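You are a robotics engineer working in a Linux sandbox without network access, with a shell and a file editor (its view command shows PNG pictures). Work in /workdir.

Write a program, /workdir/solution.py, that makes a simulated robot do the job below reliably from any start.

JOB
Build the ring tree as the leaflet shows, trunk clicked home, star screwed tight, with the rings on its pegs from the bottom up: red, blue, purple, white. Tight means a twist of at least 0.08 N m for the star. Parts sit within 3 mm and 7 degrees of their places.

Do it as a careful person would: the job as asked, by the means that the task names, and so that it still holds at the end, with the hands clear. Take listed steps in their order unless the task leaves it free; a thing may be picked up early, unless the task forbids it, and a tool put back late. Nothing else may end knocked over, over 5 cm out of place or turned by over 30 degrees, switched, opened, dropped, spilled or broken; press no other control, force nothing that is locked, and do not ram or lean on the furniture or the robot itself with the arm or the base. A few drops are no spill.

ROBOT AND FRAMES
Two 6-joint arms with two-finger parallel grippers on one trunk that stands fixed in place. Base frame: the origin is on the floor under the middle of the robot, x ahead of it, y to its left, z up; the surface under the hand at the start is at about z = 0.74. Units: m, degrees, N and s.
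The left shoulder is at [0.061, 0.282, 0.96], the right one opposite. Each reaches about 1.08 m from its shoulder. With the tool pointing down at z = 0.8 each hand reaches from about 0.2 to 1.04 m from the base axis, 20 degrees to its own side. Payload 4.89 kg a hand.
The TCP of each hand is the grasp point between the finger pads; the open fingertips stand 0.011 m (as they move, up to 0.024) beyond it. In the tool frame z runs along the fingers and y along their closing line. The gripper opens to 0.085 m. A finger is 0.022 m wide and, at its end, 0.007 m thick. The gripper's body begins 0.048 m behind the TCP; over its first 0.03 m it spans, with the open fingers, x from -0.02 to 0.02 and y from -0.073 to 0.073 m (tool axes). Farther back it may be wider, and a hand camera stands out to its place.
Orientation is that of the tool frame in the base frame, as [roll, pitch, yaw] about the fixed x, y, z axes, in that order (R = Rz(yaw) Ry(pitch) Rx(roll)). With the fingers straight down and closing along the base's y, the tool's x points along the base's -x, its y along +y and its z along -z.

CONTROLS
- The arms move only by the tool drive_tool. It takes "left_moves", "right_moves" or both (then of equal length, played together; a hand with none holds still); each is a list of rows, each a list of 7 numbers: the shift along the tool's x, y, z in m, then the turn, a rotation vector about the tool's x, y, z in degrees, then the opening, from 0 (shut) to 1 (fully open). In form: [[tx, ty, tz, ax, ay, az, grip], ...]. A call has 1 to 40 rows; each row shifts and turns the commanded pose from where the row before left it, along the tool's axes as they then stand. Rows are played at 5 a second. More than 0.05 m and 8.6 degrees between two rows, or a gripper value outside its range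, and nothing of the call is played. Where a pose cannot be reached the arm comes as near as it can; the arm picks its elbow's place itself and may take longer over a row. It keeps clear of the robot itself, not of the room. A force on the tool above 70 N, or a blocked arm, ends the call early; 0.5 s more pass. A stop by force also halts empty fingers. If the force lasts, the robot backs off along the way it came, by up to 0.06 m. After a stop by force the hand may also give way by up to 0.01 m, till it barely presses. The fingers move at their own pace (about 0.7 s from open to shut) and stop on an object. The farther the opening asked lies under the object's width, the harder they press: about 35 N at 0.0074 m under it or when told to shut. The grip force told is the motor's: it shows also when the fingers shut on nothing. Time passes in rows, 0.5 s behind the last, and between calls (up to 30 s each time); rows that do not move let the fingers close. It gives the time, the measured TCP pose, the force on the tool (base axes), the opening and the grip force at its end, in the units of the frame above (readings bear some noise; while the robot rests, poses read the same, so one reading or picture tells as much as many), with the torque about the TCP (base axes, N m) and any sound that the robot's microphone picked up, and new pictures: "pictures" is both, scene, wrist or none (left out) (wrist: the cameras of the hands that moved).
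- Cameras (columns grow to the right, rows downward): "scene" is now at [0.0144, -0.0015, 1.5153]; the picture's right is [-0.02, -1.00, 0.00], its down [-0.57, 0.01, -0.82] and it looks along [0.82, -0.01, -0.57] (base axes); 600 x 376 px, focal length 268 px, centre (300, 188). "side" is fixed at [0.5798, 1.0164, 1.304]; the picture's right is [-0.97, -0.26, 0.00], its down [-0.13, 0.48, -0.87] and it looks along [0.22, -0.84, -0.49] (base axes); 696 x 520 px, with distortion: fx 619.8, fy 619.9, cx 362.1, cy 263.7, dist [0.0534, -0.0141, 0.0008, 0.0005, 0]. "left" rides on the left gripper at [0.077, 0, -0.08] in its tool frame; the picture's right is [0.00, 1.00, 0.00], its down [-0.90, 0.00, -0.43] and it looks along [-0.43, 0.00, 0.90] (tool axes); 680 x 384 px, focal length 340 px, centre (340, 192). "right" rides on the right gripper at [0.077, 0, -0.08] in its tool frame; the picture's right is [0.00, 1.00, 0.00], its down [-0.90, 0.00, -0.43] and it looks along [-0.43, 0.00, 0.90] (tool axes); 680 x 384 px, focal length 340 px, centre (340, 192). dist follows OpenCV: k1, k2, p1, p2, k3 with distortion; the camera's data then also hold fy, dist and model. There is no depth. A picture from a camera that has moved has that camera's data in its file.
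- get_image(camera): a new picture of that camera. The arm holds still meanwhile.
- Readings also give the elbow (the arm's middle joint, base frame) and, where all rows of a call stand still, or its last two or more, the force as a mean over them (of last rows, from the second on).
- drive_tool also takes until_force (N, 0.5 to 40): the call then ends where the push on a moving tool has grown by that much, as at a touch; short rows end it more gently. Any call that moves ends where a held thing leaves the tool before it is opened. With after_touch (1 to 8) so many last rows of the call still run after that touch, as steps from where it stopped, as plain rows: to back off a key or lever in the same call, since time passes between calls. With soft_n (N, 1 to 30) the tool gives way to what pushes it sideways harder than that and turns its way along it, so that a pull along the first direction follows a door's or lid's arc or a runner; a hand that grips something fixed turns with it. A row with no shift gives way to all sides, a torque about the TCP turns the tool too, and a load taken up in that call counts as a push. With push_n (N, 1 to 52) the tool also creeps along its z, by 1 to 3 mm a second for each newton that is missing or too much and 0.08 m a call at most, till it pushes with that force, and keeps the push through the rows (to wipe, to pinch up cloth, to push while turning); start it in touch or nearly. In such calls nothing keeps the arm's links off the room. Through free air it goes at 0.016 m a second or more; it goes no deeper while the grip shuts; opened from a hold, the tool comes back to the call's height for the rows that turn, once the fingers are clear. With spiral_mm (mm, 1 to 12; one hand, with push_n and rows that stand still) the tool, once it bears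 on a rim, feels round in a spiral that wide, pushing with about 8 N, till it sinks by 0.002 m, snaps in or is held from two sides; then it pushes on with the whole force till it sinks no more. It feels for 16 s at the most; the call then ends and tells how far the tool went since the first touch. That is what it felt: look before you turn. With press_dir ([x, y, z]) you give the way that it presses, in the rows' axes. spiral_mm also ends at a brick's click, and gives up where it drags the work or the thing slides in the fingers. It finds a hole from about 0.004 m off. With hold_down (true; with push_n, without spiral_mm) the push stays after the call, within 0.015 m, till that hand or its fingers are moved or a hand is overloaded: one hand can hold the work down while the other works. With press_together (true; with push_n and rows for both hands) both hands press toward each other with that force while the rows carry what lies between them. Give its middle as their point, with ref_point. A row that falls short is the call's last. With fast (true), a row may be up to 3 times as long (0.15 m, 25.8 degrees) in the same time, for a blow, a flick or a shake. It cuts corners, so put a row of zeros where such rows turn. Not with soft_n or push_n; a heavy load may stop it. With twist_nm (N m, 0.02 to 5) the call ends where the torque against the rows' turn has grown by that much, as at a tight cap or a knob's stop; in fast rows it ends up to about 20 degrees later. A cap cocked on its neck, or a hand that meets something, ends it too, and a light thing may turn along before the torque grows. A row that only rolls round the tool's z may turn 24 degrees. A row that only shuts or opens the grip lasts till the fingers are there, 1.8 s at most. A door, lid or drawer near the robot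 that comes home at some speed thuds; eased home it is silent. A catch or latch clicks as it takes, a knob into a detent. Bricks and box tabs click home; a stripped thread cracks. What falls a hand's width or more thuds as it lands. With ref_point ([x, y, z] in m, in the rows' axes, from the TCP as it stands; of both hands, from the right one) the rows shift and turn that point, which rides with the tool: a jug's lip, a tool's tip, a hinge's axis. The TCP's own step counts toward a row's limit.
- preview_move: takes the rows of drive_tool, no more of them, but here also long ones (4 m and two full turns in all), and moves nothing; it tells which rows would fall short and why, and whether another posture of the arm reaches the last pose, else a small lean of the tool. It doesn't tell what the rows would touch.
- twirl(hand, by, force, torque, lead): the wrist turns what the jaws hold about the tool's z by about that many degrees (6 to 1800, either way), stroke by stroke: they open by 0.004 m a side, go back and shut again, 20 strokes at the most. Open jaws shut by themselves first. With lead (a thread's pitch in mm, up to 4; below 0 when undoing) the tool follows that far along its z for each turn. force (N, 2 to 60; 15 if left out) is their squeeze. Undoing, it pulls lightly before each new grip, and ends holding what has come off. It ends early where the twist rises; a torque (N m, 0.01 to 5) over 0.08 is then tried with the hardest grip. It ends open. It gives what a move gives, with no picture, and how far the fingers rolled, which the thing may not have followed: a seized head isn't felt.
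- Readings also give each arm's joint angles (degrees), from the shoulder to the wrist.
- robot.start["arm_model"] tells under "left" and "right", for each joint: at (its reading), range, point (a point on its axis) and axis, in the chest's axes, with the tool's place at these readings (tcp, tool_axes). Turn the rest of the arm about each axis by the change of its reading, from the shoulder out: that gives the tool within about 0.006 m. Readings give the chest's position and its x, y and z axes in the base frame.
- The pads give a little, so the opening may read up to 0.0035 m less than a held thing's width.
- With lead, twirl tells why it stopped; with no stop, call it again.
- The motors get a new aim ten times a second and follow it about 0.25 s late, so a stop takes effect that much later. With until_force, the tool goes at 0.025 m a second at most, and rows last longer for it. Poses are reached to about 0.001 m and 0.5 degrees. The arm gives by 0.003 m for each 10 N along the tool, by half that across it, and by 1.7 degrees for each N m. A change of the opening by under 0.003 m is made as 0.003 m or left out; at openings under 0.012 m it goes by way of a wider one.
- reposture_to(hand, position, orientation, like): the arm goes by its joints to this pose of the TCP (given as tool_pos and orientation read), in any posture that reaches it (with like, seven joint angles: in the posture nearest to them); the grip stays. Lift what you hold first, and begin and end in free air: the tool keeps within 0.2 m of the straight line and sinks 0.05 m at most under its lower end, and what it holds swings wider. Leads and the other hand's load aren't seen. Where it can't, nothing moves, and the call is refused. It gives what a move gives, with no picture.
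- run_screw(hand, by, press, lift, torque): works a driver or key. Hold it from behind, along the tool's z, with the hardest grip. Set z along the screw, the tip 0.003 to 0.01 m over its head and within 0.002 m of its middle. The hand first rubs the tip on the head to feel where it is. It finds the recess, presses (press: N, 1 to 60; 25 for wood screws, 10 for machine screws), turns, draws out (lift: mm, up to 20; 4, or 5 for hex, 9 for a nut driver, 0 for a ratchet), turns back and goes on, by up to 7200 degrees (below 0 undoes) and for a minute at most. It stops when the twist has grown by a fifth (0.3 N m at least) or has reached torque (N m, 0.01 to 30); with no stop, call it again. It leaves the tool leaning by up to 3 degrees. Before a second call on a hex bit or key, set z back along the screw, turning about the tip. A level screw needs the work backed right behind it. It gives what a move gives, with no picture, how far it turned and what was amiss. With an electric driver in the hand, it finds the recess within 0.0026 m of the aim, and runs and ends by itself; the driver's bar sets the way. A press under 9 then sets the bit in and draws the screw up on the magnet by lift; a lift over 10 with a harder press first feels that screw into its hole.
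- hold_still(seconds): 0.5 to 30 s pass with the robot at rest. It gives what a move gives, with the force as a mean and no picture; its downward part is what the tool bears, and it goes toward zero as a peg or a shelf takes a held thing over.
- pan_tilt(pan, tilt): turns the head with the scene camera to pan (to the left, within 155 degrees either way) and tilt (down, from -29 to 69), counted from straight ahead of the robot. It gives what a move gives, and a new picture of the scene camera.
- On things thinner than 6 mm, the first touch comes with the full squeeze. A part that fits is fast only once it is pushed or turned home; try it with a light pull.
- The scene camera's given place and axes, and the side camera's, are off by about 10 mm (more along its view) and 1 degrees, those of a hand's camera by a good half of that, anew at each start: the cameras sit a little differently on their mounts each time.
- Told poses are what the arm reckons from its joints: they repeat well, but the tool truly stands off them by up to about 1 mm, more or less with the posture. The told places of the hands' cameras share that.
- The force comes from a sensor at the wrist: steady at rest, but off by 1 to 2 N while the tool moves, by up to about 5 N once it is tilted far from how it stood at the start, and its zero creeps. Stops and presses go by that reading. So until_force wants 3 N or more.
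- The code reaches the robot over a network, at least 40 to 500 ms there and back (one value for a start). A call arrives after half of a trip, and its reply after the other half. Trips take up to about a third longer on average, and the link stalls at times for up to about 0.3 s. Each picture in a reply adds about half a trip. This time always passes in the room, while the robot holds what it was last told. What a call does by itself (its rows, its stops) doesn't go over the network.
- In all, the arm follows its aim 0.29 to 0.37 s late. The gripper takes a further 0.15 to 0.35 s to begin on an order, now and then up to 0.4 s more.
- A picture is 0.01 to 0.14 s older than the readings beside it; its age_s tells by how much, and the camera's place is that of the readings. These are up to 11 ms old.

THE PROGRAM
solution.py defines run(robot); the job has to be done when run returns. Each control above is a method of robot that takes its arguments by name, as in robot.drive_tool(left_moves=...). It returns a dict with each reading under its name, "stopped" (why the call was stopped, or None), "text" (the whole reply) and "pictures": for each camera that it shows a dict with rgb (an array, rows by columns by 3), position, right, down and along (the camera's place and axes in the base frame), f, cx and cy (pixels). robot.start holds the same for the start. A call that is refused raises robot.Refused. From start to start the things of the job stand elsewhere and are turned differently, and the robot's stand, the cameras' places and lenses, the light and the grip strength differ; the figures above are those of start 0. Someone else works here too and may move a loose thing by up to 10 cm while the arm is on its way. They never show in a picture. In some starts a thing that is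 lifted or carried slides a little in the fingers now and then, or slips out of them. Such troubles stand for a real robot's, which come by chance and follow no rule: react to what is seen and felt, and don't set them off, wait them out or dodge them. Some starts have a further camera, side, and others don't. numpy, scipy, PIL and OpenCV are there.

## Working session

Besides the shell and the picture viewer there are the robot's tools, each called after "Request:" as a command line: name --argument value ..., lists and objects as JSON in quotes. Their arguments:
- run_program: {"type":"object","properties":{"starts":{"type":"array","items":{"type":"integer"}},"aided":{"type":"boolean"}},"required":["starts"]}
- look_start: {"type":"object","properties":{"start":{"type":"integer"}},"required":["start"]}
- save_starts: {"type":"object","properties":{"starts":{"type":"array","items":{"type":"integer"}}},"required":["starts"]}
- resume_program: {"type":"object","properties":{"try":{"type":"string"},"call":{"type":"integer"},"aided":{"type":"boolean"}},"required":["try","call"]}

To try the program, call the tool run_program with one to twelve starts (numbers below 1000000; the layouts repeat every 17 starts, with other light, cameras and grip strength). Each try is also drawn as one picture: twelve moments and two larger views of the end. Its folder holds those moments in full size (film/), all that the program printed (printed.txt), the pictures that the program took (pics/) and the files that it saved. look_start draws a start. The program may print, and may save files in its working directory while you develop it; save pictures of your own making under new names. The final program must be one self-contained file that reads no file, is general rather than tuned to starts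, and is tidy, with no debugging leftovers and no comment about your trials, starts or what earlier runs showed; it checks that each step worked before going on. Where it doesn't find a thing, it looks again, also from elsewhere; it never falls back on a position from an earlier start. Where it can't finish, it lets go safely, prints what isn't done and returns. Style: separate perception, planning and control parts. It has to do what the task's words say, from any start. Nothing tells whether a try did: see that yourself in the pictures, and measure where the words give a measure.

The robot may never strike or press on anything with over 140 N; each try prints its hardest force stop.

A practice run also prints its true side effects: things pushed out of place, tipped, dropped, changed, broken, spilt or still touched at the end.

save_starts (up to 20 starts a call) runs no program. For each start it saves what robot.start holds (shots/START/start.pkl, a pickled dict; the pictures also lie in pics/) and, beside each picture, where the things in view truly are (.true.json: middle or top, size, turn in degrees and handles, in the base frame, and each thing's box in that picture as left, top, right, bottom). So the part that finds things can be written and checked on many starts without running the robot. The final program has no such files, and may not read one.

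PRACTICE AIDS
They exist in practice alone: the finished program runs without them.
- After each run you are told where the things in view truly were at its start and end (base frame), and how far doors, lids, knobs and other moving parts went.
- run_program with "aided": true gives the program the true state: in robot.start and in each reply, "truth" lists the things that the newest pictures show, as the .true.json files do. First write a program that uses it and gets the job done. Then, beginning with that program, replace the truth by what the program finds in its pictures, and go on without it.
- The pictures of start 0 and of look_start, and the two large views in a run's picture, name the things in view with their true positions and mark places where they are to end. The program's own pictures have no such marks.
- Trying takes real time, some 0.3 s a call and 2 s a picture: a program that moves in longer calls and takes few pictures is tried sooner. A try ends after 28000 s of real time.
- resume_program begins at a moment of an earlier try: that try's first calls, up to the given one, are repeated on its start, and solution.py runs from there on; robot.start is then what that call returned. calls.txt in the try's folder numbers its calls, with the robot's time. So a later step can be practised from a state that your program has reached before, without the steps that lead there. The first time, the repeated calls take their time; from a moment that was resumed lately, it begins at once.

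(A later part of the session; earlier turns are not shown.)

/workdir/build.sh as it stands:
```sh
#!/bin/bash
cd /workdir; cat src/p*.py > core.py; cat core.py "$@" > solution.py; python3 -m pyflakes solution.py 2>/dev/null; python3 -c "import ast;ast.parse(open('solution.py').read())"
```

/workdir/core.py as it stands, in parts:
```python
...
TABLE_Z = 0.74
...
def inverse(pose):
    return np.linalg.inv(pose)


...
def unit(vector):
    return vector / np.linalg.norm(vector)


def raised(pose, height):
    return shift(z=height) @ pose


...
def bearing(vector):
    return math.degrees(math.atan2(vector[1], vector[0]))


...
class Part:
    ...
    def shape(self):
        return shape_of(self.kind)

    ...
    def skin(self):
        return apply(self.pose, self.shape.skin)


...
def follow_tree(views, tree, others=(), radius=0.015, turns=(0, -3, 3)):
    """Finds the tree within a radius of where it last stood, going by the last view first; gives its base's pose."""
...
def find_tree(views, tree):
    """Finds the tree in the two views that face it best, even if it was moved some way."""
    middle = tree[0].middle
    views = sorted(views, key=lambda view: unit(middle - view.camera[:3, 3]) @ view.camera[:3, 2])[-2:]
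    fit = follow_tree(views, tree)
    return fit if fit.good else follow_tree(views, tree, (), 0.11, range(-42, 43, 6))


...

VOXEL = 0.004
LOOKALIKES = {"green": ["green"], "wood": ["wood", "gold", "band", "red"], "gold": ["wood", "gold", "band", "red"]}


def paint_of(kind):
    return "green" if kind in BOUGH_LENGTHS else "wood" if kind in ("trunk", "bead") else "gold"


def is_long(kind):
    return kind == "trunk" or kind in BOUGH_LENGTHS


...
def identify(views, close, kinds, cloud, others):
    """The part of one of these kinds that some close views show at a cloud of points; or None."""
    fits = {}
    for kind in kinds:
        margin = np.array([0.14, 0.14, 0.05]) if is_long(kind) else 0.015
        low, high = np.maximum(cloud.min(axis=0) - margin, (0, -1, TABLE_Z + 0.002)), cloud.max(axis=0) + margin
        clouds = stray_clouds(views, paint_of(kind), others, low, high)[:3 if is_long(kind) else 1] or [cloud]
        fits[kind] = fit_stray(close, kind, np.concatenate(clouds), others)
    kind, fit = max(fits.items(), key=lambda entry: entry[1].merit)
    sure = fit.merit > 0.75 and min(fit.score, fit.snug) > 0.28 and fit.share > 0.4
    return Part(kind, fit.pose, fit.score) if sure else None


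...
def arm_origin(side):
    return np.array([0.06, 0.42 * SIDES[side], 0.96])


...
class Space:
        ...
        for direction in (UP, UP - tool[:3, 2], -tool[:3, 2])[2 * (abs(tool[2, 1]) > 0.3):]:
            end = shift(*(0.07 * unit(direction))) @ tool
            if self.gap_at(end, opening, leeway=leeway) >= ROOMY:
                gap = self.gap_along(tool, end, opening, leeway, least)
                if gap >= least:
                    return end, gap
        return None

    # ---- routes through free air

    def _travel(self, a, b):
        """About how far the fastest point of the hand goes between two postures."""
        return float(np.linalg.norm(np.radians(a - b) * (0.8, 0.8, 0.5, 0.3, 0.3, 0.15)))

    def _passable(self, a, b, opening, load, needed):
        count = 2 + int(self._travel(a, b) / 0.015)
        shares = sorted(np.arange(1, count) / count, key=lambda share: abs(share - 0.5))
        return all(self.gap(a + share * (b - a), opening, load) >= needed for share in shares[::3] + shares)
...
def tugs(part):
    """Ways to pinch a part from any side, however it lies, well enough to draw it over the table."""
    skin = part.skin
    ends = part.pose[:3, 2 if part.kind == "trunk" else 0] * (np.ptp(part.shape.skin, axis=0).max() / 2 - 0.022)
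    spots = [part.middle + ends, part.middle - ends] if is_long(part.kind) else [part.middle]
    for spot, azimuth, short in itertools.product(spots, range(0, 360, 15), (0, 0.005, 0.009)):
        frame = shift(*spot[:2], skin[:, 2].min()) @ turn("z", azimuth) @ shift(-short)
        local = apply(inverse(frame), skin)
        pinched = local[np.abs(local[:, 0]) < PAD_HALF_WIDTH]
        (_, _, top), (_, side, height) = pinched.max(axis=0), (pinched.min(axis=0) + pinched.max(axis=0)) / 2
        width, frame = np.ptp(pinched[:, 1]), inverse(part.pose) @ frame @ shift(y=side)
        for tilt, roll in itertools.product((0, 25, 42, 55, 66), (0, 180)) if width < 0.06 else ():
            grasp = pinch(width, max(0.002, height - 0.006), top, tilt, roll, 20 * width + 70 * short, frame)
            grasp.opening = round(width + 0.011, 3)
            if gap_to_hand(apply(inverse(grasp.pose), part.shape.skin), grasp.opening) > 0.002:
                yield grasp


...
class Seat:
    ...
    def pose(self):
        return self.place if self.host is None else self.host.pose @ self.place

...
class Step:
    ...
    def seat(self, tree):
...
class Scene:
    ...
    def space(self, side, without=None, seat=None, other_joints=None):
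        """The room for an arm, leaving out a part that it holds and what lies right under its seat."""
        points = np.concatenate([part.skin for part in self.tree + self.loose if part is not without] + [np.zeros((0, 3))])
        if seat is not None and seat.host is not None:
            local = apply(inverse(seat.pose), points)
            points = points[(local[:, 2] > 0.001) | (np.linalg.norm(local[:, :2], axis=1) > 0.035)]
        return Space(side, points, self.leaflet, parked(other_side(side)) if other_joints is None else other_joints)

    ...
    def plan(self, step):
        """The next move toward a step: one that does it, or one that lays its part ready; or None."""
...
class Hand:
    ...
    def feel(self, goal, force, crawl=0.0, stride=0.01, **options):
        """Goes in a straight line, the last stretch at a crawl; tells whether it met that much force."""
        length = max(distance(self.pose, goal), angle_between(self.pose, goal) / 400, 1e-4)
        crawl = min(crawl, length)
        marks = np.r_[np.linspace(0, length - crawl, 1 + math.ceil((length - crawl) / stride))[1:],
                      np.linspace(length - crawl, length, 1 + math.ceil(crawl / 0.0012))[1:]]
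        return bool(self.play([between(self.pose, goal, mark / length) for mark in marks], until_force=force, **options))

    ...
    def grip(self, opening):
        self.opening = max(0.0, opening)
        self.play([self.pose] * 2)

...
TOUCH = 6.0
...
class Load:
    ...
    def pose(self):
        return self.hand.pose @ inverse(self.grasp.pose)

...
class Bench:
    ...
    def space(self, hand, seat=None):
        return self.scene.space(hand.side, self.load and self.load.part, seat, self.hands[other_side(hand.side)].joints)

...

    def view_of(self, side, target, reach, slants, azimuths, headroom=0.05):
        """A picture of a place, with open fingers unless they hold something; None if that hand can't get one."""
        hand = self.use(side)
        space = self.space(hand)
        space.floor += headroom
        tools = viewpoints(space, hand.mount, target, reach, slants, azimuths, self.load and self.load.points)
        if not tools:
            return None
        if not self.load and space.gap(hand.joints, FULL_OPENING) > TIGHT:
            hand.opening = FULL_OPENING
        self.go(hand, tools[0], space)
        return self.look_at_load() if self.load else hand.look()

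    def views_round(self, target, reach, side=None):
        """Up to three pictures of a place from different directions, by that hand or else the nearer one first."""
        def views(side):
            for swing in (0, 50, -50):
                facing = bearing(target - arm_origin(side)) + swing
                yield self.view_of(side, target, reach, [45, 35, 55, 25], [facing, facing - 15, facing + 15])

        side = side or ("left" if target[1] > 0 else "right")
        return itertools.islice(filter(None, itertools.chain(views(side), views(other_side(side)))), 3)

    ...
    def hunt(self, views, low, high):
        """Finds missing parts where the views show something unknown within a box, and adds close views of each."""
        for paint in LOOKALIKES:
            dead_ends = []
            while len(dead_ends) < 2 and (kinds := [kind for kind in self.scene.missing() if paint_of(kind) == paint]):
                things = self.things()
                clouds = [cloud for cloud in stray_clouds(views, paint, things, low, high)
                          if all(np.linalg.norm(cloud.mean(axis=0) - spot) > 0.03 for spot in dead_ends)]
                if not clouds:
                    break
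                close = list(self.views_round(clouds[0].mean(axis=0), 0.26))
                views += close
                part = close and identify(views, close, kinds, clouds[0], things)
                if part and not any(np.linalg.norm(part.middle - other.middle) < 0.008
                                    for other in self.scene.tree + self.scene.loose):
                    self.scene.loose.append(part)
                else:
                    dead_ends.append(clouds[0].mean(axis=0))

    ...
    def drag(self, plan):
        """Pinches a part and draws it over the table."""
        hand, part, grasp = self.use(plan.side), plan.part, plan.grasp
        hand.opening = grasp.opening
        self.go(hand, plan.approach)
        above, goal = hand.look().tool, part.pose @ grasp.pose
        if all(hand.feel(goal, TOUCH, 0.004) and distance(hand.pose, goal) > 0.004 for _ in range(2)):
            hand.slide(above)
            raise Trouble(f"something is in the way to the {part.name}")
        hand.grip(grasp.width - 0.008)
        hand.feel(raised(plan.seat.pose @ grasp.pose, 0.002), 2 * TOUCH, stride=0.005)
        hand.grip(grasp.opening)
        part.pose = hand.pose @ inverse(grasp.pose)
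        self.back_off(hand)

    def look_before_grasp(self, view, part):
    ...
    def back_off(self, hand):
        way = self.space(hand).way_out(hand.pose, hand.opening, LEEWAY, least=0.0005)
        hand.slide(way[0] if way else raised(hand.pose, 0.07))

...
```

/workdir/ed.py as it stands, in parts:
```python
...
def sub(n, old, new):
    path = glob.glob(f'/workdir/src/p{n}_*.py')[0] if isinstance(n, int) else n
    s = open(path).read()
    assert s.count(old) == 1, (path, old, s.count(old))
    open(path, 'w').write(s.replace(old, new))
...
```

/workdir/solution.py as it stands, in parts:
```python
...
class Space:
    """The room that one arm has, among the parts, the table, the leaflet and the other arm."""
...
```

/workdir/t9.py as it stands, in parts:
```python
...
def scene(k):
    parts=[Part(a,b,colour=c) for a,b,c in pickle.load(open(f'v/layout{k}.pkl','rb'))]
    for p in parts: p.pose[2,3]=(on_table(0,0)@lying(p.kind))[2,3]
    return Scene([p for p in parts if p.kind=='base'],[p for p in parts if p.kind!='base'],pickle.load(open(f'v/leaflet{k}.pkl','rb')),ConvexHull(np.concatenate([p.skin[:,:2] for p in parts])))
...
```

```bash
cd /workdir && cat ed.py && python3 - <<'E'
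from ed import *
sub(2,'''    sure = fit.merit > 0.75 and min(fit.score, fit.snug) > 0.28 and fit.share > 0.4
    return Part(kind, fit.pose, fit.score) if sure else None
''','''    sure = fit.merit > LEAST_MERIT[paint_of(kind)] and min(fit.score, fit.snug) > 0.28 and fit.share > 0.4
    return Part(kind, fit.pose, fit.score) if sure else None


def could_rest(part, others):
    """Whether a part touches the table or one of the others, and isn't one of them."""
    index = cKDTree(part.skin)
    touching = part.skin[:, 2].min() < TABLE_Z + 0.004 or any(index.query(other.skin)[0].min() < 0.005 for other in others)
    return touching and all(np.linalg.norm(part.middle - other.middle) > 0.008 for other in others)
''')
sub(2,'''VOXEL = 0.004
''','''VOXEL = 0.004
LEAST_MERIT = {"green": 1.1, "wood": 1.0, "gold": 0.75}
''')
sub(2,"follow_tree(views, tree, (), 0.11, range(-42, 43, 6))","follow_tree(views, tree, (), 0.15, range(-42, 43, 6))")
sub(6,'''                if part and not any(np.linalg.norm(part.middle - other.middle) < 0.008
                                    for other in self.scene.tree + self.scene.loose):
''','''                if part and could_rest(part, self.scene.tree + self.scene.loose):
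''')
sub(6,"close = list(self.views_round(clouds[0].mean(axis=0), 0.26))","close = list(self.views_round(clouds[0].mean(axis=0), 0.26, unhidden=True))")
sub(6,'''    def view_of(self, side, target, reach, slants, azimuths, headroom=0.05):''','''    def view_of(self, side, target, reach, slants, azimuths, headroom=0.05, unhidden=False):''')
sub(6,'''        if not tools:
            return None
        if not self.load and''','''        tools = [tool for tool in tools if not unhidden or space.sees((tool @ hand.mount)[:3, 3], target)]
        if not tools:
            return None
        if not self.load and''')
sub(6,'''    def views_round(self, target, reach, side=None):
        """Up to three pictures of a place from different directions, by that hand or else the nearer one first."""
        def views(side):
            for swing in (0, 50, -50):
                facing = bearing(target - arm_origin(side)) + swing
                yield self.view_of(side, target, reach, [45, 35, 55, 25], [facing, facing - 15, facing + 15])
''','''    def views_round(self, target, reach, side=None, unhidden=False):
        """Up to three pictures of a place from different directions, by that hand or else the nearer one first."""
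        def views(side):
            for swing in (0, 50, -50, 100, -100, 150, -150)[:7 if unhidden else 3]:
                azimuths = bearing(target - arm_origin(side)) + swing + np.array([0, -15, 15])
                yield self.view_of(side, target, reach, [45, 35, 55, 25], azimuths, unhidden=unhidden)
''')
sub(3,'''    # ---- routes through free air
''','''    def sees(self, eye, target):
        """Whether nothing stands in the line of sight, but for what is right at the target."""
        line = target + np.arange(0.025, np.linalg.norm(eye - target), 0.004)[:, None] * unit(eye - target)
        return self.index.query(line)[0].min() > 0.01

    # ---- routes through free air
''')
sub(4,'''    ends = part.pose[:3, 2 if part.kind == "trunk" else 0] * (np.ptp(part.shape.skin, axis=0).max() / 2 - 0.022)
    spots = [part.middle + ends, part.middle - ends] if is_long(part.kind) else [part.middle]
    for spot, azimuth, short in itertools.product(spots, range(0, 360, 15), (0, 0.005, 0.009)):
''','''    spots, azimuths = [part.middle], range(0, 360, 15)
    if is_long(part.kind):
        axis, half = part.pose[:3, 2 if part.kind == "trunk" else 0], np.ptp(part.shape.skin, axis=0).max() / 2
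        spots = [part.middle + sign * (half - inset) * axis for sign in (1, -1) for inset in (0.018, 0.036)]
        azimuths = [bearing(sign * axis) + swing for sign in (1, -1) for swing in (0, -10, 10, -20, 20)]
    for spot, azimuth, short in itertools.product(spots, azimuths, (0,) if is_long(part.kind) else (0, 0.005, 0.009)):
''')
sub(6,'''        hand.grip(grasp.width - 0.008)
        hand.feel(raised(plan.seat.pose @ grasp.pose, 0.002), 2 * TOUCH, stride=0.005)
        hand.grip(grasp.opening)
        part.pose = hand.pose @ inverse(grasp.pose)
        self.back_off(hand)
''','''        hand.grip(grasp.width - 0.022)
        if hand.width > max(0.004, hand.opening + 0.002):
            hand.feel(raised(plan.seat.pose @ grasp.pose, 0.002), 2 * TOUCH, stride=0.005)
            part.pose = hand.pose @ inverse(grasp.pose)
        hand.grip(grasp.opening)
        self.back_off(hand)
''')
E
./build.sh && cat t23.py
```

```text
import glob
def sub(n, old, new):
    path = glob.glob(f'/workdir/src/p{n}_*.py')[0] if isinstance(n, int) else n
    s = open(path).read()
    assert s.count(old) == 1, (path, old, s.count(old))
    open(path, 'w').write(s.replace(old, new))
def between(n, first, until, new):
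    path = glob.glob(f'/workdir/src/p{n}_*.py')[0]
    s = open(path).read()
    assert s.count(first) == 1, (first, s.count(first))
    i = s.index(first); j = s.index(until, i + 1) if until else len(s)
    open(path, 'w').write(s[:i] + new + s[j:])
"""Monte Carlo of landings: t23.py seed count [kinds regex] ; prints the cases with no plan"""
from t17 import *
import glob,re
runs=['020_start25','020_start28','020_start30','018_start19','018_start20','020_start33']
states=[(r,f.split('/')[-1][:-4]) for r in runs for f in sorted(glob.glob(f'runs/{r}/s[0-9]*.pkl'))]
def case(seed):
    rng=np.random.default_rng(seed)
    while True:
        r,n=states[rng.integers(len(states))]; sc,_=state('runs/'+r,n)
        step=next((st for st in STEPS if not sc.has(st)),None)
        if step and sc.parts_for(step) and re.search(PAT,step.kind) and len(sc.tree)+len(sc.loose)==21: break
    part=sc.parts_for(step)[0]; kind=part.kind; base=sc.tree[0]; u=rng.random()
    att={'ring':turn('x',90*(u<.25)),'bead':turn('x',90*(u<.7)),'star':lying('star') if u<.6 else turn('y',75.9) if u<.9 else np.eye(4),'trunk':lying('trunk')}.get(kind,turn('x',0 if u<.6 else 118.6 if u<.8 and kind!='top bough' else 90))
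    rest=laid(kind,turn('z',rng.uniform(0,360))@att)
    idx=cKDTree(np.concatenate([p.skin for p in sc.tree+sc.loose if p is not part])); toL=inverse(sc.leaflet@turn('y',LEAFLET_LEAN))
    def free(xy):
        P=apply(on_table(*xy)@rest,part.shape.skin); l=apply(toL,P)
        return idx.query(P)[0].min()>.002 and np.linalg.norm(xy-base.middle[:2])>.07 and not np.any((l[:,0]>-.001)&(np.abs(l[:,1])<.23))
    while True:
        a=part.middle[:2]+(base.middle-part.middle)[:2]*rng.uniform(0,.8)
        if not free(a): 
            if rng.random()<.02: return case(seed+100000)
            continue
        d=unit(unit((base.middle-part.middle)[:2])*.7+rng.normal(size=2)); far=rng.exponential(.12 if kind in WHEELS else .03)
        for _ in range(int(far/.002)):
            if not free(a+.002*d): break
            a=a+.002*d
        if a[0]>.51 and a[0]<1.14: break
    part.pose=on_table(*a)@rest
    # the twin of a ring or bead is used up already
    if kind in WHEELS: 
        for p in sc.parts_for(step):
            if p is not part: p.colour='x'
    return sc,step,part,'%d %s %s lean %.0f at %s base %.0f leaflet %.0f other %.0f'%(seed,r[-2:],str(step),lean(part.pose),part.middle[:2].round(2),1000*(np.linalg.norm(part.skin[:,:2]-base.middle[:2],axis=1).min()-.07),-1000*apply(toL,part.skin)[:,0].max(),1000*idx.query(part.skin)[0].min())
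def solve(sc,step,part):
    for k in range(4):
        pl=sc.plan(step)
        if not pl: return False
        if pl.seat.host: return True
        pl.part.pose=on_table(*pl.seat.pose[:2,3])@lying(pl.part.kind) if pl.seat.tips and not pl.drags else pl.seat.pose
    return False
PAT=os.environ.get('PAT','') if (os:=__import__('os')) else ''
if __name__=='__main__':
    seeds=eval(sys.argv[1]); bad=Counter(); tot=Counter()
    for seed in seeds:
        sc,step,part,text=case(seed); t=time.time(); ok=solve(sc,step,part); k=part.kind.split()[-1]; tot[k]+=1
        if not ok: bad[k]+=1; print(text,'t%.0f'%(time.time()-t),flush=True)
    print('bad',dict(bad),'of',dict(tot))
```

```bash
cd /workdir && (timeout 550 python3 t23.py "[6,13,18,22,42,45,49,60,66,71,73]" > v/mc1.txt & timeout 550 python3 t23.py "[79,81,97,101,105,113,129,132,152,163,167]" > v/mc2.txt; wait; cat v/mc1.txt v/mc2.txt); ./build.sh dev_log.py dev_tuck.py
```

```text
22 20 top bough on the trunk lean 0 at [0.79 0.32] base 10 leaflet 159 other 10 t4
bad {'bough': 1} of {'star': 4, 'ring': 4, 'bough': 2, 'bead': 1}
101 30 bead on the trunk lean 90 at [0.88 0.25] base -1 leaflet 133 other 2 t6
132 33 bead on the trunk lean 0 at [0.93 0.32] base 3 leaflet 126 other 3 t6
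bad {'bead': 2} of {'ring': 4, 'star': 4, 'bead': 2, 'bough': 1}
```

Request:
resume_program --try "020_start25" --call 321 --aided true

```text
start 25: the program ran to its end; ended at 1540 s after 252 calls; force stops 0; side effects: none; picture: runs/026_start25/film.png
truly, at the start (base frame, m): tree base middle [0.868, 0.207, 0.765], turned -174.0 degrees; wooden bead middle [0.607, 0.32, 0.753], turned 107.0 degrees; longest bough middle [0.72, 0.486, 0.757], turned 94.0 degrees; red ring middle [0.593, 0.238, 0.745], turned 59.0 degrees; red ring middle [0.909, -0.081, 0.745], turned 125.0 degrees; wooden bead middle [0.778, 0.027, 0.753], turned 26.0 degrees; long bough middle [0.897, 0.46, 0.757], turned 100.0 degrees; blue ring middle [0.674, 0.015, 0.745], turned 70.0 degrees; blue ring middle [0.587, -0.016, 0.745], turned -112.0 degrees; wooden bead middle [0.678, -0.037, 0.753], turned -134.0 degrees; medium bough middle [0.636, 0.543, 0.757], turned -87.0 degrees; purple ring middle [0.865, 0.048, 0.745], turned 177.0 degrees; purple ring middle [0.722, 0.078, 0.745], turned 63.0 degrees; wooden bead middle [0.774, -0.085, 0.753], turned 107.0 degrees; short bough middle [0.82, 0.402, 0.757], turned 80.0 degrees; white ring middle [0.721, 0.128, 0.745], turned -150.0 degrees
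truly, at the end (base frame, m): tree base middle [0.801, 0.246, 0.765], turned 141.0 degrees; wooden bead middle [0.801, 0.246, 0.879], turned 53.0 degrees; longest bough middle [0.801, 0.246, 0.833], turned -130.0 degrees; red ring middle [0.863, 0.321, 0.833], turned 3.0 degrees; red ring middle [0.737, 0.172, 0.833], turned 83.0 degrees; wooden bead middle [0.8, 0.247, 0.803], turned -8.0 degrees; long bough middle [0.801, 0.246, 0.871], turned -42.0 degrees; blue ring middle [0.744, 0.299, 0.871], turned 15.0 degrees; blue ring middle [0.859, 0.194, 0.871], turned -165.0 degrees; wooden bead middle [0.801, 0.246, 0.917], turned -171.0 degrees; medium bough middle [0.801, 0.246, 0.909], turned 50.0 degrees; purple ring middle [0.84, 0.291, 0.909], turned 47.0 degrees; purple ring middle [0.764, 0.202, 0.909], turned -20.0 degrees; wooden bead middle [0.801, 0.246, 0.955], turned 77.0 degrees; short bough middle [0.801, 0.246, 0.947], turned 140.0 degrees; white ring middle [0.829, 0.223, 0.947], turned 152.0 degrees
The ring tree is built, its trunk clicked home and its star tight.
```

```bash
cd /workdir && grep -E "PICK|DRAG|HUNT|SURVEY|TROUBLE|TUCK" runs/026_start25/log.txt | sed 's/  */ /g' | cut -c1-190
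```

```text
 0.0 NOT TUCKED white ring
 0.0 PICK white ring [ 0.731 -0.041] left tilt 0 cam low at [-0. 0. 0.026] cost 0.0 to short bough call 321
 897.9 NOT TUCKED bead
 897.9 PICK bead [ 0.775 -0.087] left tilt 0 cam low at [-0. 0. 0.03] cost 0.0 to trunk call 335
 945.6 PICK top bough [0.708 0.287] left tilt 0 cam low at [-0. 0. 0.026] cost 0.2 to [0.656 0.053] call 351
 980.9 DRAG top bough [0.656 0.053 0.746] left tilt 55 az 66 w 0.035 cost 3.8 by [0.075 0.13 ] call 364
1000.7 TUCKED top bough dir 193 [0.723 0.169 0.745]
1000.7 TROUBLE tucked for practice
1000.7 SURVEY call 371 doubted ['top bough']
1050.0 HUNT ['top bough'] at [0.726 0.175 0.753] v [23, 24, 25] ('top bough', array([0.727, 0.173, 0.746]), 'lean 0') ('err', array([-75., -73., -87.]), 0)
1050.0 SURVEYED missing {}
1050.0 PICK top bough [0.727 0.173] right tilt 40 cam low at [-0.02 0. 0.027] cost 1.0 to trunk call 395
1108.9 PICK star [ 0.909 -0.154] right tilt 99 cam low at [-0. 0.013 0.016] cost 1.3 to [0.738 0.032] call 420
1145.4 DRAG star [0.707 0.039 0.75 ] left tilt 42 az 15 w 0.050 cost 1.7 by [0.024 0.138] call 433
1171.2 TUCKED star dir 224 [0.712 0.071 0.759]
1171.2 TROUBLE tucked for practice
1171.2 SURVEY call 441 doubted ['star']
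1219.2 HUNT ['star'] at [0.74 0.062 0.753] v [44, 45, 46] ('star', array([0.724, 0.063, 0.75 ]), 'lean 99') None
1219.2 SURVEYED missing {}
1219.2 PICK star [0.724 0.063] right tilt 61 cam high at [-0. 0.016 0.024] cost 2.8 to [0.702 0.009] call 465
1263.4 PICK star [0.702 0.009] left tilt 0 cam low at [0. 0. 0.055] cost 0.1 to trunk call 479
```

View /workdir/runs/026_start25/film.png

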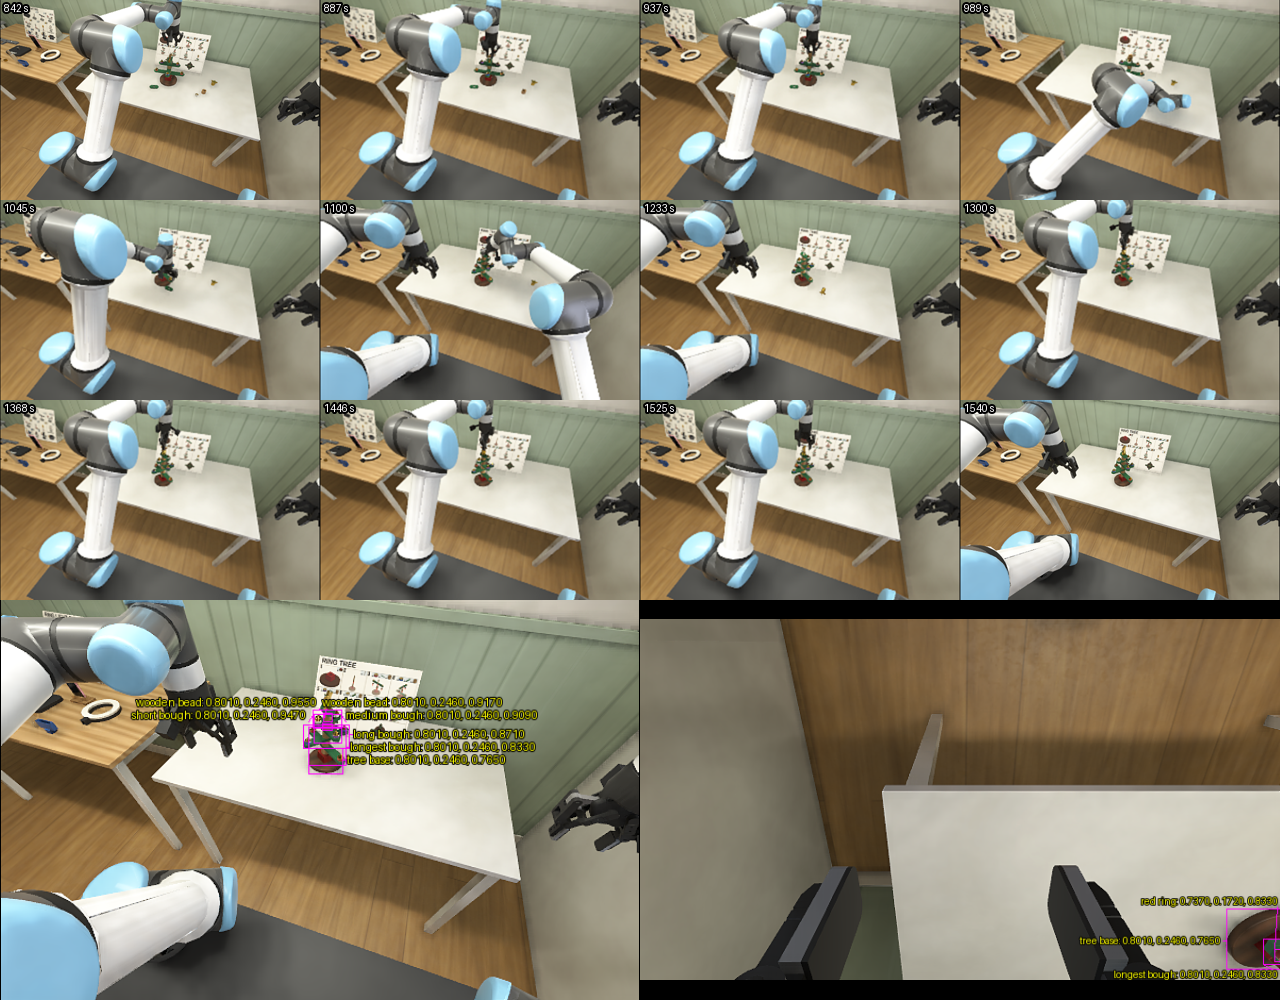

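```bash
cd /workdir && ./build.sh dev_log.py && tail -5 solution.py
```

```text
        _run(robot)
    except Exception:
        say(_tb.format_exc()); print("CRASH")
    say("END cpu %.0f calls %d" % (_time.process_time() - t0, _CALLS[0]))
    _save()
```

Request:
run_program --starts '[34,36,38,41,43,46,48,49]'

```text
start 34: the program ran to its end; ended at 1856 s after 661 calls; force stops 0; side effects: none; picture: runs/027_start34/film.png
truly, at the start (base frame, m): tree base middle [0.78, 0.178, 0.765], turned -85.0 degrees; wooden bead middle [0.911, 0.078, 0.753], turned -81.0 degrees; longest bough middle [0.747, 0.473, 0.757], turned 63.0 degrees; red ring middle [0.845, -0.06, 0.745], turned 49.0 degrees; red ring middle [0.834, 0.014, 0.745], turned -19.0 degrees; wooden bead middle [0.741, -0.111, 0.753], turned -74.0 degrees; long bough middle [0.94, 0.244, 0.757], turned 62.0 degrees; blue ring middle [0.649, 0.047, 0.745], turned 132.0 degrees; blue ring middle [0.923, -0.11, 0.745], turned -24.0 degrees; wooden bead middle [0.657, 0.146, 0.753], turned 13.0 degrees; medium bough middle [0.607, 0.441, 0.757], turned -108.0 degrees; purple ring middle [0.593, 0.113, 0.745], turned 79.0 degrees; purple ring middle [0.701, -0.312, 0.745], turned -128.0 degrees; wooden bead middle [0.751, -0.041, 0.753], turned 137.0 degrees; short bough middle [0.892, 0.45, 0.757], turned 104.0 degrees; white ring middle [0.805, -0.112, 0.745], turned -6.0 degrees
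truly, at the end (base frame, m): tree base middle [0.779, 0.178, 0.765], turned -87.0 degrees; wooden bead middle [0.778, 0.178, 0.803], turned -56.0 degrees; longest bough middle [0.779, 0.177, 0.833], turned -87.0 degrees; red ring middle [0.785, 0.08, 0.833], turned 53.0 degrees; red ring middle [0.774, 0.275, 0.833], turned -82.0 degrees; wooden bead middle [0.78, 0.178, 0.917], turned -57.0 degrees; long bough middle [0.779, 0.178, 0.871], turned 3.0 degrees; blue ring middle [0.703, 0.174, 0.871], turned 133.0 degrees; blue ring middle [0.857, 0.18, 0.871], turned 122.0 degrees; wooden bead middle [0.78, 0.178, 0.879], turned -13.0 degrees; medium bough middle [0.779, 0.178, 0.909], turned 93.0 degrees; purple ring middle [0.783, 0.119, 0.909], turned 33.0 degrees; purple ring middle [0.777, 0.234, 0.909], turned -117.0 degrees; wooden bead middle [0.778, 0.178, 0.841], turned 122.0 degrees; short bough middle [0.779, 0.178, 0.947], turned -177.0 degrees; white ring middle [0.742, 0.175, 0.947], turned -12.0 degrees
The ring tree is built, its trunk clicked home and its star tight.

start 36: the program ran to its end; ended at 1759 s after 662 calls; force stops 0; side effects: none; picture: runs/027_start36/film.png
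truly, at the start (base frame, m): tree base middle [0.876, 0.196, 0.765], turned -117.0 degrees; wooden bead middle [0.642, 0.171, 0.753], turned 175.0 degrees; longest bough middle [0.7, 0.49, 0.757], turned -90.0 degrees; red ring middle [0.614, 0.045, 0.745], turned -154.0 degrees; red ring middle [0.587, 0.115, 0.745], turned -27.0 degrees; wooden bead middle [0.957, -0.035, 0.753], turned 109.0 degrees; long bough middle [0.898, 0.408, 0.757], turned -99.0 degrees; blue ring middle [0.809, -0.256, 0.745], turned -111.0 degrees; blue ring middle [0.691, 0.233, 0.745], turned 69.0 degrees; wooden bead middle [0.716, 0.004, 0.753], turned -118.0 degrees; medium bough middle [0.597, 0.549, 0.757], turned -45.0 degrees; purple ring middle [0.635, -0.126, 0.745], turned -36.0 degrees; purple ring middle [0.535, -0.196, 0.745], turned 4.0 degrees; wooden bead middle [0.697, 0.085, 0.753], turned -153.0 degrees; short bough middle [0.797, 0.399, 0.757], turned 76.0 degrees; white ring middle [0.918, 0.068, 0.745], turned 14.0 degrees
truly, at the end (base frame, m): tree base middle [0.828, 0.226, 0.765], turned -121.0 degrees; wooden bead middle [0.828, 0.226, 0.841], turned 173.0 degrees; longest bough middle [0.828, 0.226, 0.833], turned -121.0 degrees; red ring middle [0.777, 0.142, 0.833], turned -149.0 degrees; red ring middle [0.878, 0.309, 0.833], turned -12.0 degrees; wooden bead middle [0.827, 0.226, 0.917], turned 119.0 degrees; long bough middle [0.828, 0.226, 0.871], turned -31.0 degrees; blue ring middle [0.762, 0.267, 0.871], turned -67.0 degrees; blue ring middle [0.796, 0.246, 0.947], turned 119.0 degrees; wooden bead middle [0.827, 0.226, 0.879], turned -92.0 degrees; medium bough middle [0.828, 0.226, 0.909], turned 58.0 degrees; purple ring middle [0.798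, 0.178, 0.909], turned 30.0 degrees; purple ring middle [0.858, 0.276, 0.909], turned 31.0 degrees; wooden bead middle [0.828, 0.226, 0.803], turned -137.0 degrees; short bough middle [0.828, 0.226, 0.947], turned -31.0 degrees; white ring middle [0.894, 0.185, 0.871], turned 12.0 degrees
The ring tree is built, its trunk clicked home and its star tight.

start 38: the program ran to its end; ended at 1707 s after 634 calls; force stops 0; side effects: none; picture: runs/027_start38/film.png
truly, at the start (base frame, m): tree base middle [0.723, 0.181, 0.765], turned 136.0 degrees; wooden bead middle [0.74, -0.099, 0.753], turned -78.0 degrees; longest bough middle [0.687, 0.444, 0.757], turned -87.0 degrees; red ring middle [0.749, 0.003, 0.745], turned -75.0 degrees; red ring middle [0.836, 0.011, 0.745], turned 29.0 degrees; wooden bead middle [0.66, -0.089, 0.753], turned -126.0 degrees; long bough middle [0.917, 0.48, 0.757], turned 90.0 degrees; blue ring middle [0.887, 0.03, 0.745], turned 130.0 degrees; blue ring middle [0.948, -0.081, 0.745], turned 17.0 degrees; wooden bead middle [0.909, -0.2, 0.753], turned -102.0 degrees; medium bough middle [0.565, 0.189, 0.757], turned 105.0 degrees; purple ring middle [0.585, 0.073, 0.745], turned 87.0 degrees; purple ring middle [0.671, -0.25, 0.745], turned -160.0 degrees; wooden bead middle [0.592, -0.119, 0.753], turned 82.0 degrees; short bough middle [0.784, 0.466, 0.757], turned -82.0 degrees; white ring middle [0.923, 0.143, 0.745], turned 175.0 degrees
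truly, at the end (base frame, m): tree base middle [0.72, 0.189, 0.765], turned 141.0 degrees; wooden bead middle [0.72, 0.188, 0.841], turned -62.0 degrees; longest bough middle [0.72, 0.189, 0.833], turned -129.0 degrees; red ring middle [0.782, 0.265, 0.833], turned -54.0 degrees; red ring middle [0.658, 0.114, 0.833], turned 49.0 degrees; wooden bead middle [0.721, 0.189, 0.803], turned -99.0 degrees; long bough middle [0.72, 0.189, 0.871], turned 141.0 degrees; blue ring middle [0.661, 0.238, 0.871], turned 119.0 degrees; blue ring middle [0.78, 0.139, 0.871], turned 67.0 degrees; wooden bead middle [0.72, 0.189, 0.955], turned -111.0 degrees; medium bough middle [0.72, 0.189, 0.909], turned -130.0 degrees; purple ring middle [0.683, 0.145, 0.909], turned 122.0 degrees; purple ring middle [0.757, 0.234, 0.909], turned -80.0 degrees; wooden bead middle [0.72, 0.188, 0.879], turned 107.0 degrees; short bough middle [0.72, 0.189, 0.947], turned 141.0 degrees; white ring middle [0.692, 0.213, 0.947], turned -120.0 degrees
The ring tree is built, its trunk clicked home and its star tight.

start 41: the program ran to its end; ended at 1630 s after 610 calls; force stops 0; side effects: none; picture: runs/027_start41/film.png
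truly, at the start (base frame, m): tree base middle [0.943, -0.006, 0.765], turned 94.0 degrees; wooden bead middle [0.591, 0.385, 0.753], turned -177.0 degrees; longest bough middle [0.741, 0.532, 0.757], turned -99.0 degrees; red ring middle [0.773, 0.202, 0.745], turned 151.0 degrees; red ring middle [0.814, 0.151, 0.745], turned 149.0 degrees; wooden bead middle [0.785, 0.05, 0.753], turned 126.0 degrees; long bough middle [0.902, 0.535, 0.757], turned 85.0 degrees; blue ring middle [0.832, -0.143, 0.745], turned 151.0 degrees; blue ring middle [0.915, 0.308, 0.745], turned 72.0 degrees; wooden bead middle [0.644, 0.191, 0.753], turned 49.0 degrees; medium bough middle [0.784, 0.326, 0.757], turned 32.0 degrees; purple ring middle [0.655, 0.354, 0.745], turned 122.0 degrees; purple ring middle [0.619, -0.182, 0.745], turned 17.0 degrees; wooden bead middle [0.703, 0.198, 0.753], turned -106.0 degrees; short bough middle [0.82, 0.584, 0.757], turned -76.0 degrees; white ring middle [0.971, 0.378, 0.745], turned -101.0 degrees
truly, at the end (base frame, m): tree base middle [0.756, -0.053, 0.765], turned 93.0 degrees; wooden bead middle [0.756, -0.053, 0.955], turned 147.0 degrees; longest bough middle [0.756, -0.053, 0.833], turned 93.0 degrees; red ring middle [0.762, -0.151, 0.833], turned 124.0 degrees; red ring middle [0.75, 0.045, 0.833], turned 154.0 degrees; wooden bead middle [0.755, -0.053, 0.803], turned 162.0 degrees; long bough middle [0.756, -0.053, 0.871], turned 3.0 degrees; blue ring middle [0.677, -0.057, 0.871], turned -161.0 degrees; blue ring middle [0.835, -0.049, 0.871], turned 46.0 degrees; wooden bead middle [0.755, -0.053, 0.917], turned 23.0 degrees; medium bough middle [0.756, -0.053, 0.909], turned -87.0 degrees; purple ring middle [0.753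, 0.006, 0.909], turned 71.0 degrees; purple ring middle [0.76, -0.111, 0.909], turned 65.0 degrees; wooden bead middle [0.757, -0.053, 0.879], turned -116.0 degrees; short bough middle [0.756, -0.053, 0.947], turned -177.0 degrees; white ring middle [0.718, -0.055, 0.947], turned -73.0 degrees
The ring tree is built, its trunk clicked home and its star tight.

start 43: the program ran to its end; ended at 1341 s after 505 calls; force stops 0; side effects: none; picture: runs/027_start43/film.png
truly, at the start (base frame, m): tree base middle [0.656, 0.22, 0.765], turned -158.0 degrees; wooden bead middle [0.889, 0.307, 0.753], turned -17.0 degrees; longest bough middle [1.013, 0.524, 0.757], turned -94.0 degrees; red ring middle [0.743, -0.041, 0.745], turned 10.0 degrees; red ring middle [0.919, -0.128, 0.745], turned 18.0 degrees; wooden bead middle [0.936, 0.068, 0.753], turned 142.0 degrees; long bough middle [0.947, 0.392, 0.757], turned -88.0 degrees; blue ring middle [0.807, 0.054, 0.745], turned -175.0 degrees; blue ring middle [0.833, 0.198, 0.745], turned -111.0 degrees; wooden bead middle [0.989, 0.043, 0.753], turned 180.0 degrees; medium bough middle [0.82, 0.546, 0.757], turned -28.0 degrees; purple ring middle [0.979, 0.142, 0.745], turned 161.0 degrees; purple ring middle [0.82, 0.13, 0.745], turned 163.0 degrees; wooden bead middle [0.914, -0.053, 0.753], turned 34.0 degrees; short bough middle [0.663, 0.404, 0.757], turned -57.0 degrees; white ring middle [0.882, 0.069, 0.745], turned 138.0 degrees
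truly, at the end (base frame, m): tree base middle [0.656, 0.22, 0.765], turned -158.0 degrees; wooden bead middle [0.655, 0.22, 0.803], turned -8.0 degrees; longest bough middle [0.656, 0.22, 0.833], turned -69.0 degrees; red ring middle [0.62, 0.311, 0.833], turned 52.0 degrees; red ring middle [0.691, 0.128, 0.833], turned 35.0 degrees; wooden bead middle [0.656, 0.22, 0.841], turned 162.0 degrees; long bough middle [0.656, 0.221, 0.871], turned 21.0 degrees; blue ring middle [0.729, 0.249, 0.871], turned -99.0 degrees; blue ring middle [0.583, 0.192, 0.871], turned 134.0 degrees; wooden bead middle [0.655, 0.22, 0.917], turned -143.0 degrees; medium bough middle [0.656, 0.221, 0.909], turned -68.0 degrees; purple ring middle [0.633, 0.275, 0.909], turned 171.0 degrees; purple ring middle [0.678, 0.168, 0.909], turned 142.0 degrees; wooden bead middle [0.656, 0.221, 0.879], turned 56.0 degrees; short bough middle [0.656, 0.221, 0.947], turned 22.0 degrees; white ring middle [0.691, 0.235, 0.947], turned 160.0 degrees
The ring tree is built, its trunk clicked home and its star tight.

start 46: the program ran to its end; ended at 1554 s after 568 calls; force stops 0; side effects: none; picture: runs/027_start46/film.png
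truly, at the start (base frame, m): tree base middle [0.904, 0.14, 0.765], turned 29.0 degrees; wooden bead middle [0.581, 0.016, 0.753], turned -122.0 degrees; longest bough middle [0.752, 0.508, 0.757], turned -124.0 degrees; red ring middle [0.717, -0.09, 0.745], turned 98.0 degrees; red ring middle [0.863, 0.004, 0.745], turned -156.0 degrees; wooden bead middle [0.685, 0.188, 0.753], turned 167.0 degrees; long bough middle [0.88, 0.408, 0.757], turned 100.0 degrees; blue ring middle [0.798, -0.266, 0.745], turned 77.0 degrees; blue ring middle [0.808, -0.005, 0.745], turned -148.0 degrees; wooden bead middle [0.71, -0.149, 0.753], turned -127.0 degrees; medium bough middle [0.717, 0.318, 0.757], turned 38.0 degrees; purple ring middle [1.005, -0.11, 0.745], turned 161.0 degrees; purple ring middle [0.708, -0.246, 0.745], turned 53.0 degrees; wooden bead middle [0.569, 0.202, 0.753], turned -110.0 degrees; short bough middle [0.966, 0.423, 0.757], turned 73.0 degrees; white ring middle [0.955, -0.101, 0.745], turned 162.0 degrees
truly, at the end (base frame, m): tree base middle [0.807, 0.157, 0.765], turned 28.0 degrees; wooden bead middle [0.807, 0.157, 0.917], turned -106.0 degrees; longest bough middle [0.807, 0.157, 0.833], turned 118.0 degrees; red ring middle [0.854, 0.07, 0.833], turned 111.0 degrees; red ring middle [0.763, 0.244, 0.833], turned -173.0 degrees; wooden bead middle [0.807, 0.158, 0.803], turned 162.0 degrees; long bough middle [0.807, 0.158, 0.871], turned -153.0 degrees; blue ring middle [0.876, 0.193, 0.871], turned 44.0 degrees; blue ring middle [0.739, 0.121, 0.871], turned -137.0 degrees; wooden bead middle [0.807, 0.158, 0.955], turned -93.0 degrees; medium bough middle [0.808, 0.157, 0.909], turned -62.0 degrees; purple ring middle [0.835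, 0.105, 0.909], turned -157.0 degrees; purple ring middle [0.782, 0.209, 0.909], turned 83.0 degrees; wooden bead middle [0.806, 0.157, 0.879], turned -125.0 degrees; short bough middle [0.807, 0.157, 0.947], turned 27.0 degrees; white ring middle [0.773, 0.139, 0.947], turned 174.0 degrees
The ring tree is built, its trunk clicked home and its star tight.

start 48: the program ran to its end; ended at 1466 s after 577 calls; force stops 0; side effects: none; picture: runs/027_start48/film.png
truly, at the start (base frame, m): tree base middle [0.902, 0.104, 0.765], turned 87.0 degrees; wooden bead middle [0.608, 0.118, 0.753], turned 69.0 degrees; longest bough middle [0.766, 0.423, 0.757], turned 95.0 degrees; red ring middle [0.704, -0.231, 0.745], turned 69.0 degrees; red ring middle [0.883, -0.247, 0.745], turned 60.0 degrees; wooden bead middle [0.8, 0.257, 0.753], turned 29.0 degrees; long bough middle [0.938, 0.311, 0.757], turned -108.0 degrees; blue ring middle [0.702, 0.048, 0.745], turned 22.0 degrees; blue ring middle [0.824, -0.115, 0.745], turned -152.0 degrees; wooden bead middle [0.723, -0.154, 0.753], turned 110.0 degrees; medium bough middle [0.623, 0.271, 0.757], turned 84.0 degrees; purple ring middle [0.724, 0.1, 0.745], turned 81.0 degrees; purple ring middle [0.96, -0.087, 0.745], turned -12.0 degrees; wooden bead middle [0.658, 0.103, 0.753], turned 2.0 degrees; short bough middle [0.845, 0.358, 0.757], turned -74.0 degrees; white ring middle [0.798, 0.019, 0.745], turned 80.0 degrees
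truly, at the end (base frame, m): tree base middle [0.802, 0.144, 0.765], turned 86.0 degrees; wooden bead middle [0.803, 0.143, 0.879], turned 60.0 degrees; longest bough middle [0.803, 0.144, 0.833], turned -94.0 degrees; red ring middle [0.81, 0.242, 0.833], turned 95.0 degrees; red ring middle [0.798, 0.046, 0.833], turned 86.0 degrees; wooden bead middle [0.802, 0.144, 0.803], turned 38.0 degrees; long bough middle [0.803, 0.144, 0.871], turned 177.0 degrees; blue ring middle [0.726, 0.149, 0.871], turned 34.0 degrees; blue ring middle [0.881, 0.139, 0.871], turned -168.0 degrees; wooden bead middle [0.802, 0.144, 0.917], turned 126.0 degrees; medium bough middle [0.803, 0.144, 0.909], turned -94.0 degrees; purple ring middle [0.798, 0.088, 0.909], turned 24.0 degrees; purple ring middle [0.807, 0.203, 0.909], turned -94.0 degrees; wooden bead middle [0.801, 0.144, 0.841], turned 17.0 degrees; short bough middle [0.802, 0.145, 0.947], turned -3.0 degrees; white ring middle [0.841, 0.143, 0.947], turned 80.0 degrees
The ring tree is built, its trunk clicked home and its star tight.

start 49: the program ran to its end; ended at 1302 s after 504 calls; force stops 0; side effects: none; picture: runs/027_start49/film.png
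truly, at the start (base frame, m): tree base middle [0.84, 0.214, 0.765], turned 168.0 degrees; wooden bead middle [0.818, 0.358, 0.753], turned 23.0 degrees; longest bough middle [0.787, 0.576, 0.757], turned -112.0 degrees; red ring middle [0.993, 0.261, 0.745], turned -171.0 degrees; red ring middle [0.861, 0.079, 0.745], turned 133.0 degrees; wooden bead middle [0.629, 0.111, 0.753], turned 49.0 degrees; long bough middle [1.031, 0.57, 0.757], turned -45.0 degrees; blue ring middle [0.797, -0.258, 0.745], turned -146.0 degrees; blue ring middle [0.698, 0.12, 0.745], turned 146.0 degrees; wooden bead middle [0.796, 0.063, 0.753], turned 152.0 degrees; medium bough middle [0.607, 0.397, 0.757], turned 71.0 degrees; purple ring middle [0.624, 0.058, 0.745], turned 6.0 degrees; purple ring middle [0.901, -0.069, 0.745], turned 154.0 degrees; wooden bead middle [0.965, 0.003, 0.753], turned -127.0 degrees; short bough middle [0.953, 0.353, 0.757], turned -173.0 degrees; white ring middle [0.662, 0.287, 0.745], turned -6.0 degrees
truly, at the end (base frame, m): tree base middle [0.84, 0.214, 0.765], turned 168.0 degrees; wooden bead middle [0.839, 0.214, 0.803], turned -1.0 degrees; longest bough middle [0.841, 0.214, 0.833], turned 168.0 degrees; red ring middle [0.937, 0.194, 0.833], turned -93.0 degrees; red ring middle [0.745, 0.235, 0.833], turned 148.0 degrees; wooden bead middle [0.84, 0.214, 0.879], turned 57.0 degrees; long bough middle [0.84, 0.214, 0.871], turned -102.0 degrees; blue ring middle [0.858, 0.289, 0.871], turned -128.0 degrees; blue ring middle [0.824, 0.137, 0.871], turned -166.0 degrees; wooden bead middle [0.84, 0.214, 0.841], turned 161.0 degrees; medium bough middle [0.841, 0.214, 0.909], turned -12.0 degrees; purple ring middle [0.897, 0.202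, 0.909], turned 9.0 degrees; purple ring middle [0.783, 0.227, 0.909], turned 160.0 degrees; wooden bead middle [0.84, 0.213, 0.917], turned -100.0 degrees; short bough middle [0.841, 0.213, 0.947], turned 78.0 degrees; white ring middle [0.849, 0.249, 0.947], turned 63.0 degrees
The ring tree is built, its trunk clicked home and its star tight.
```

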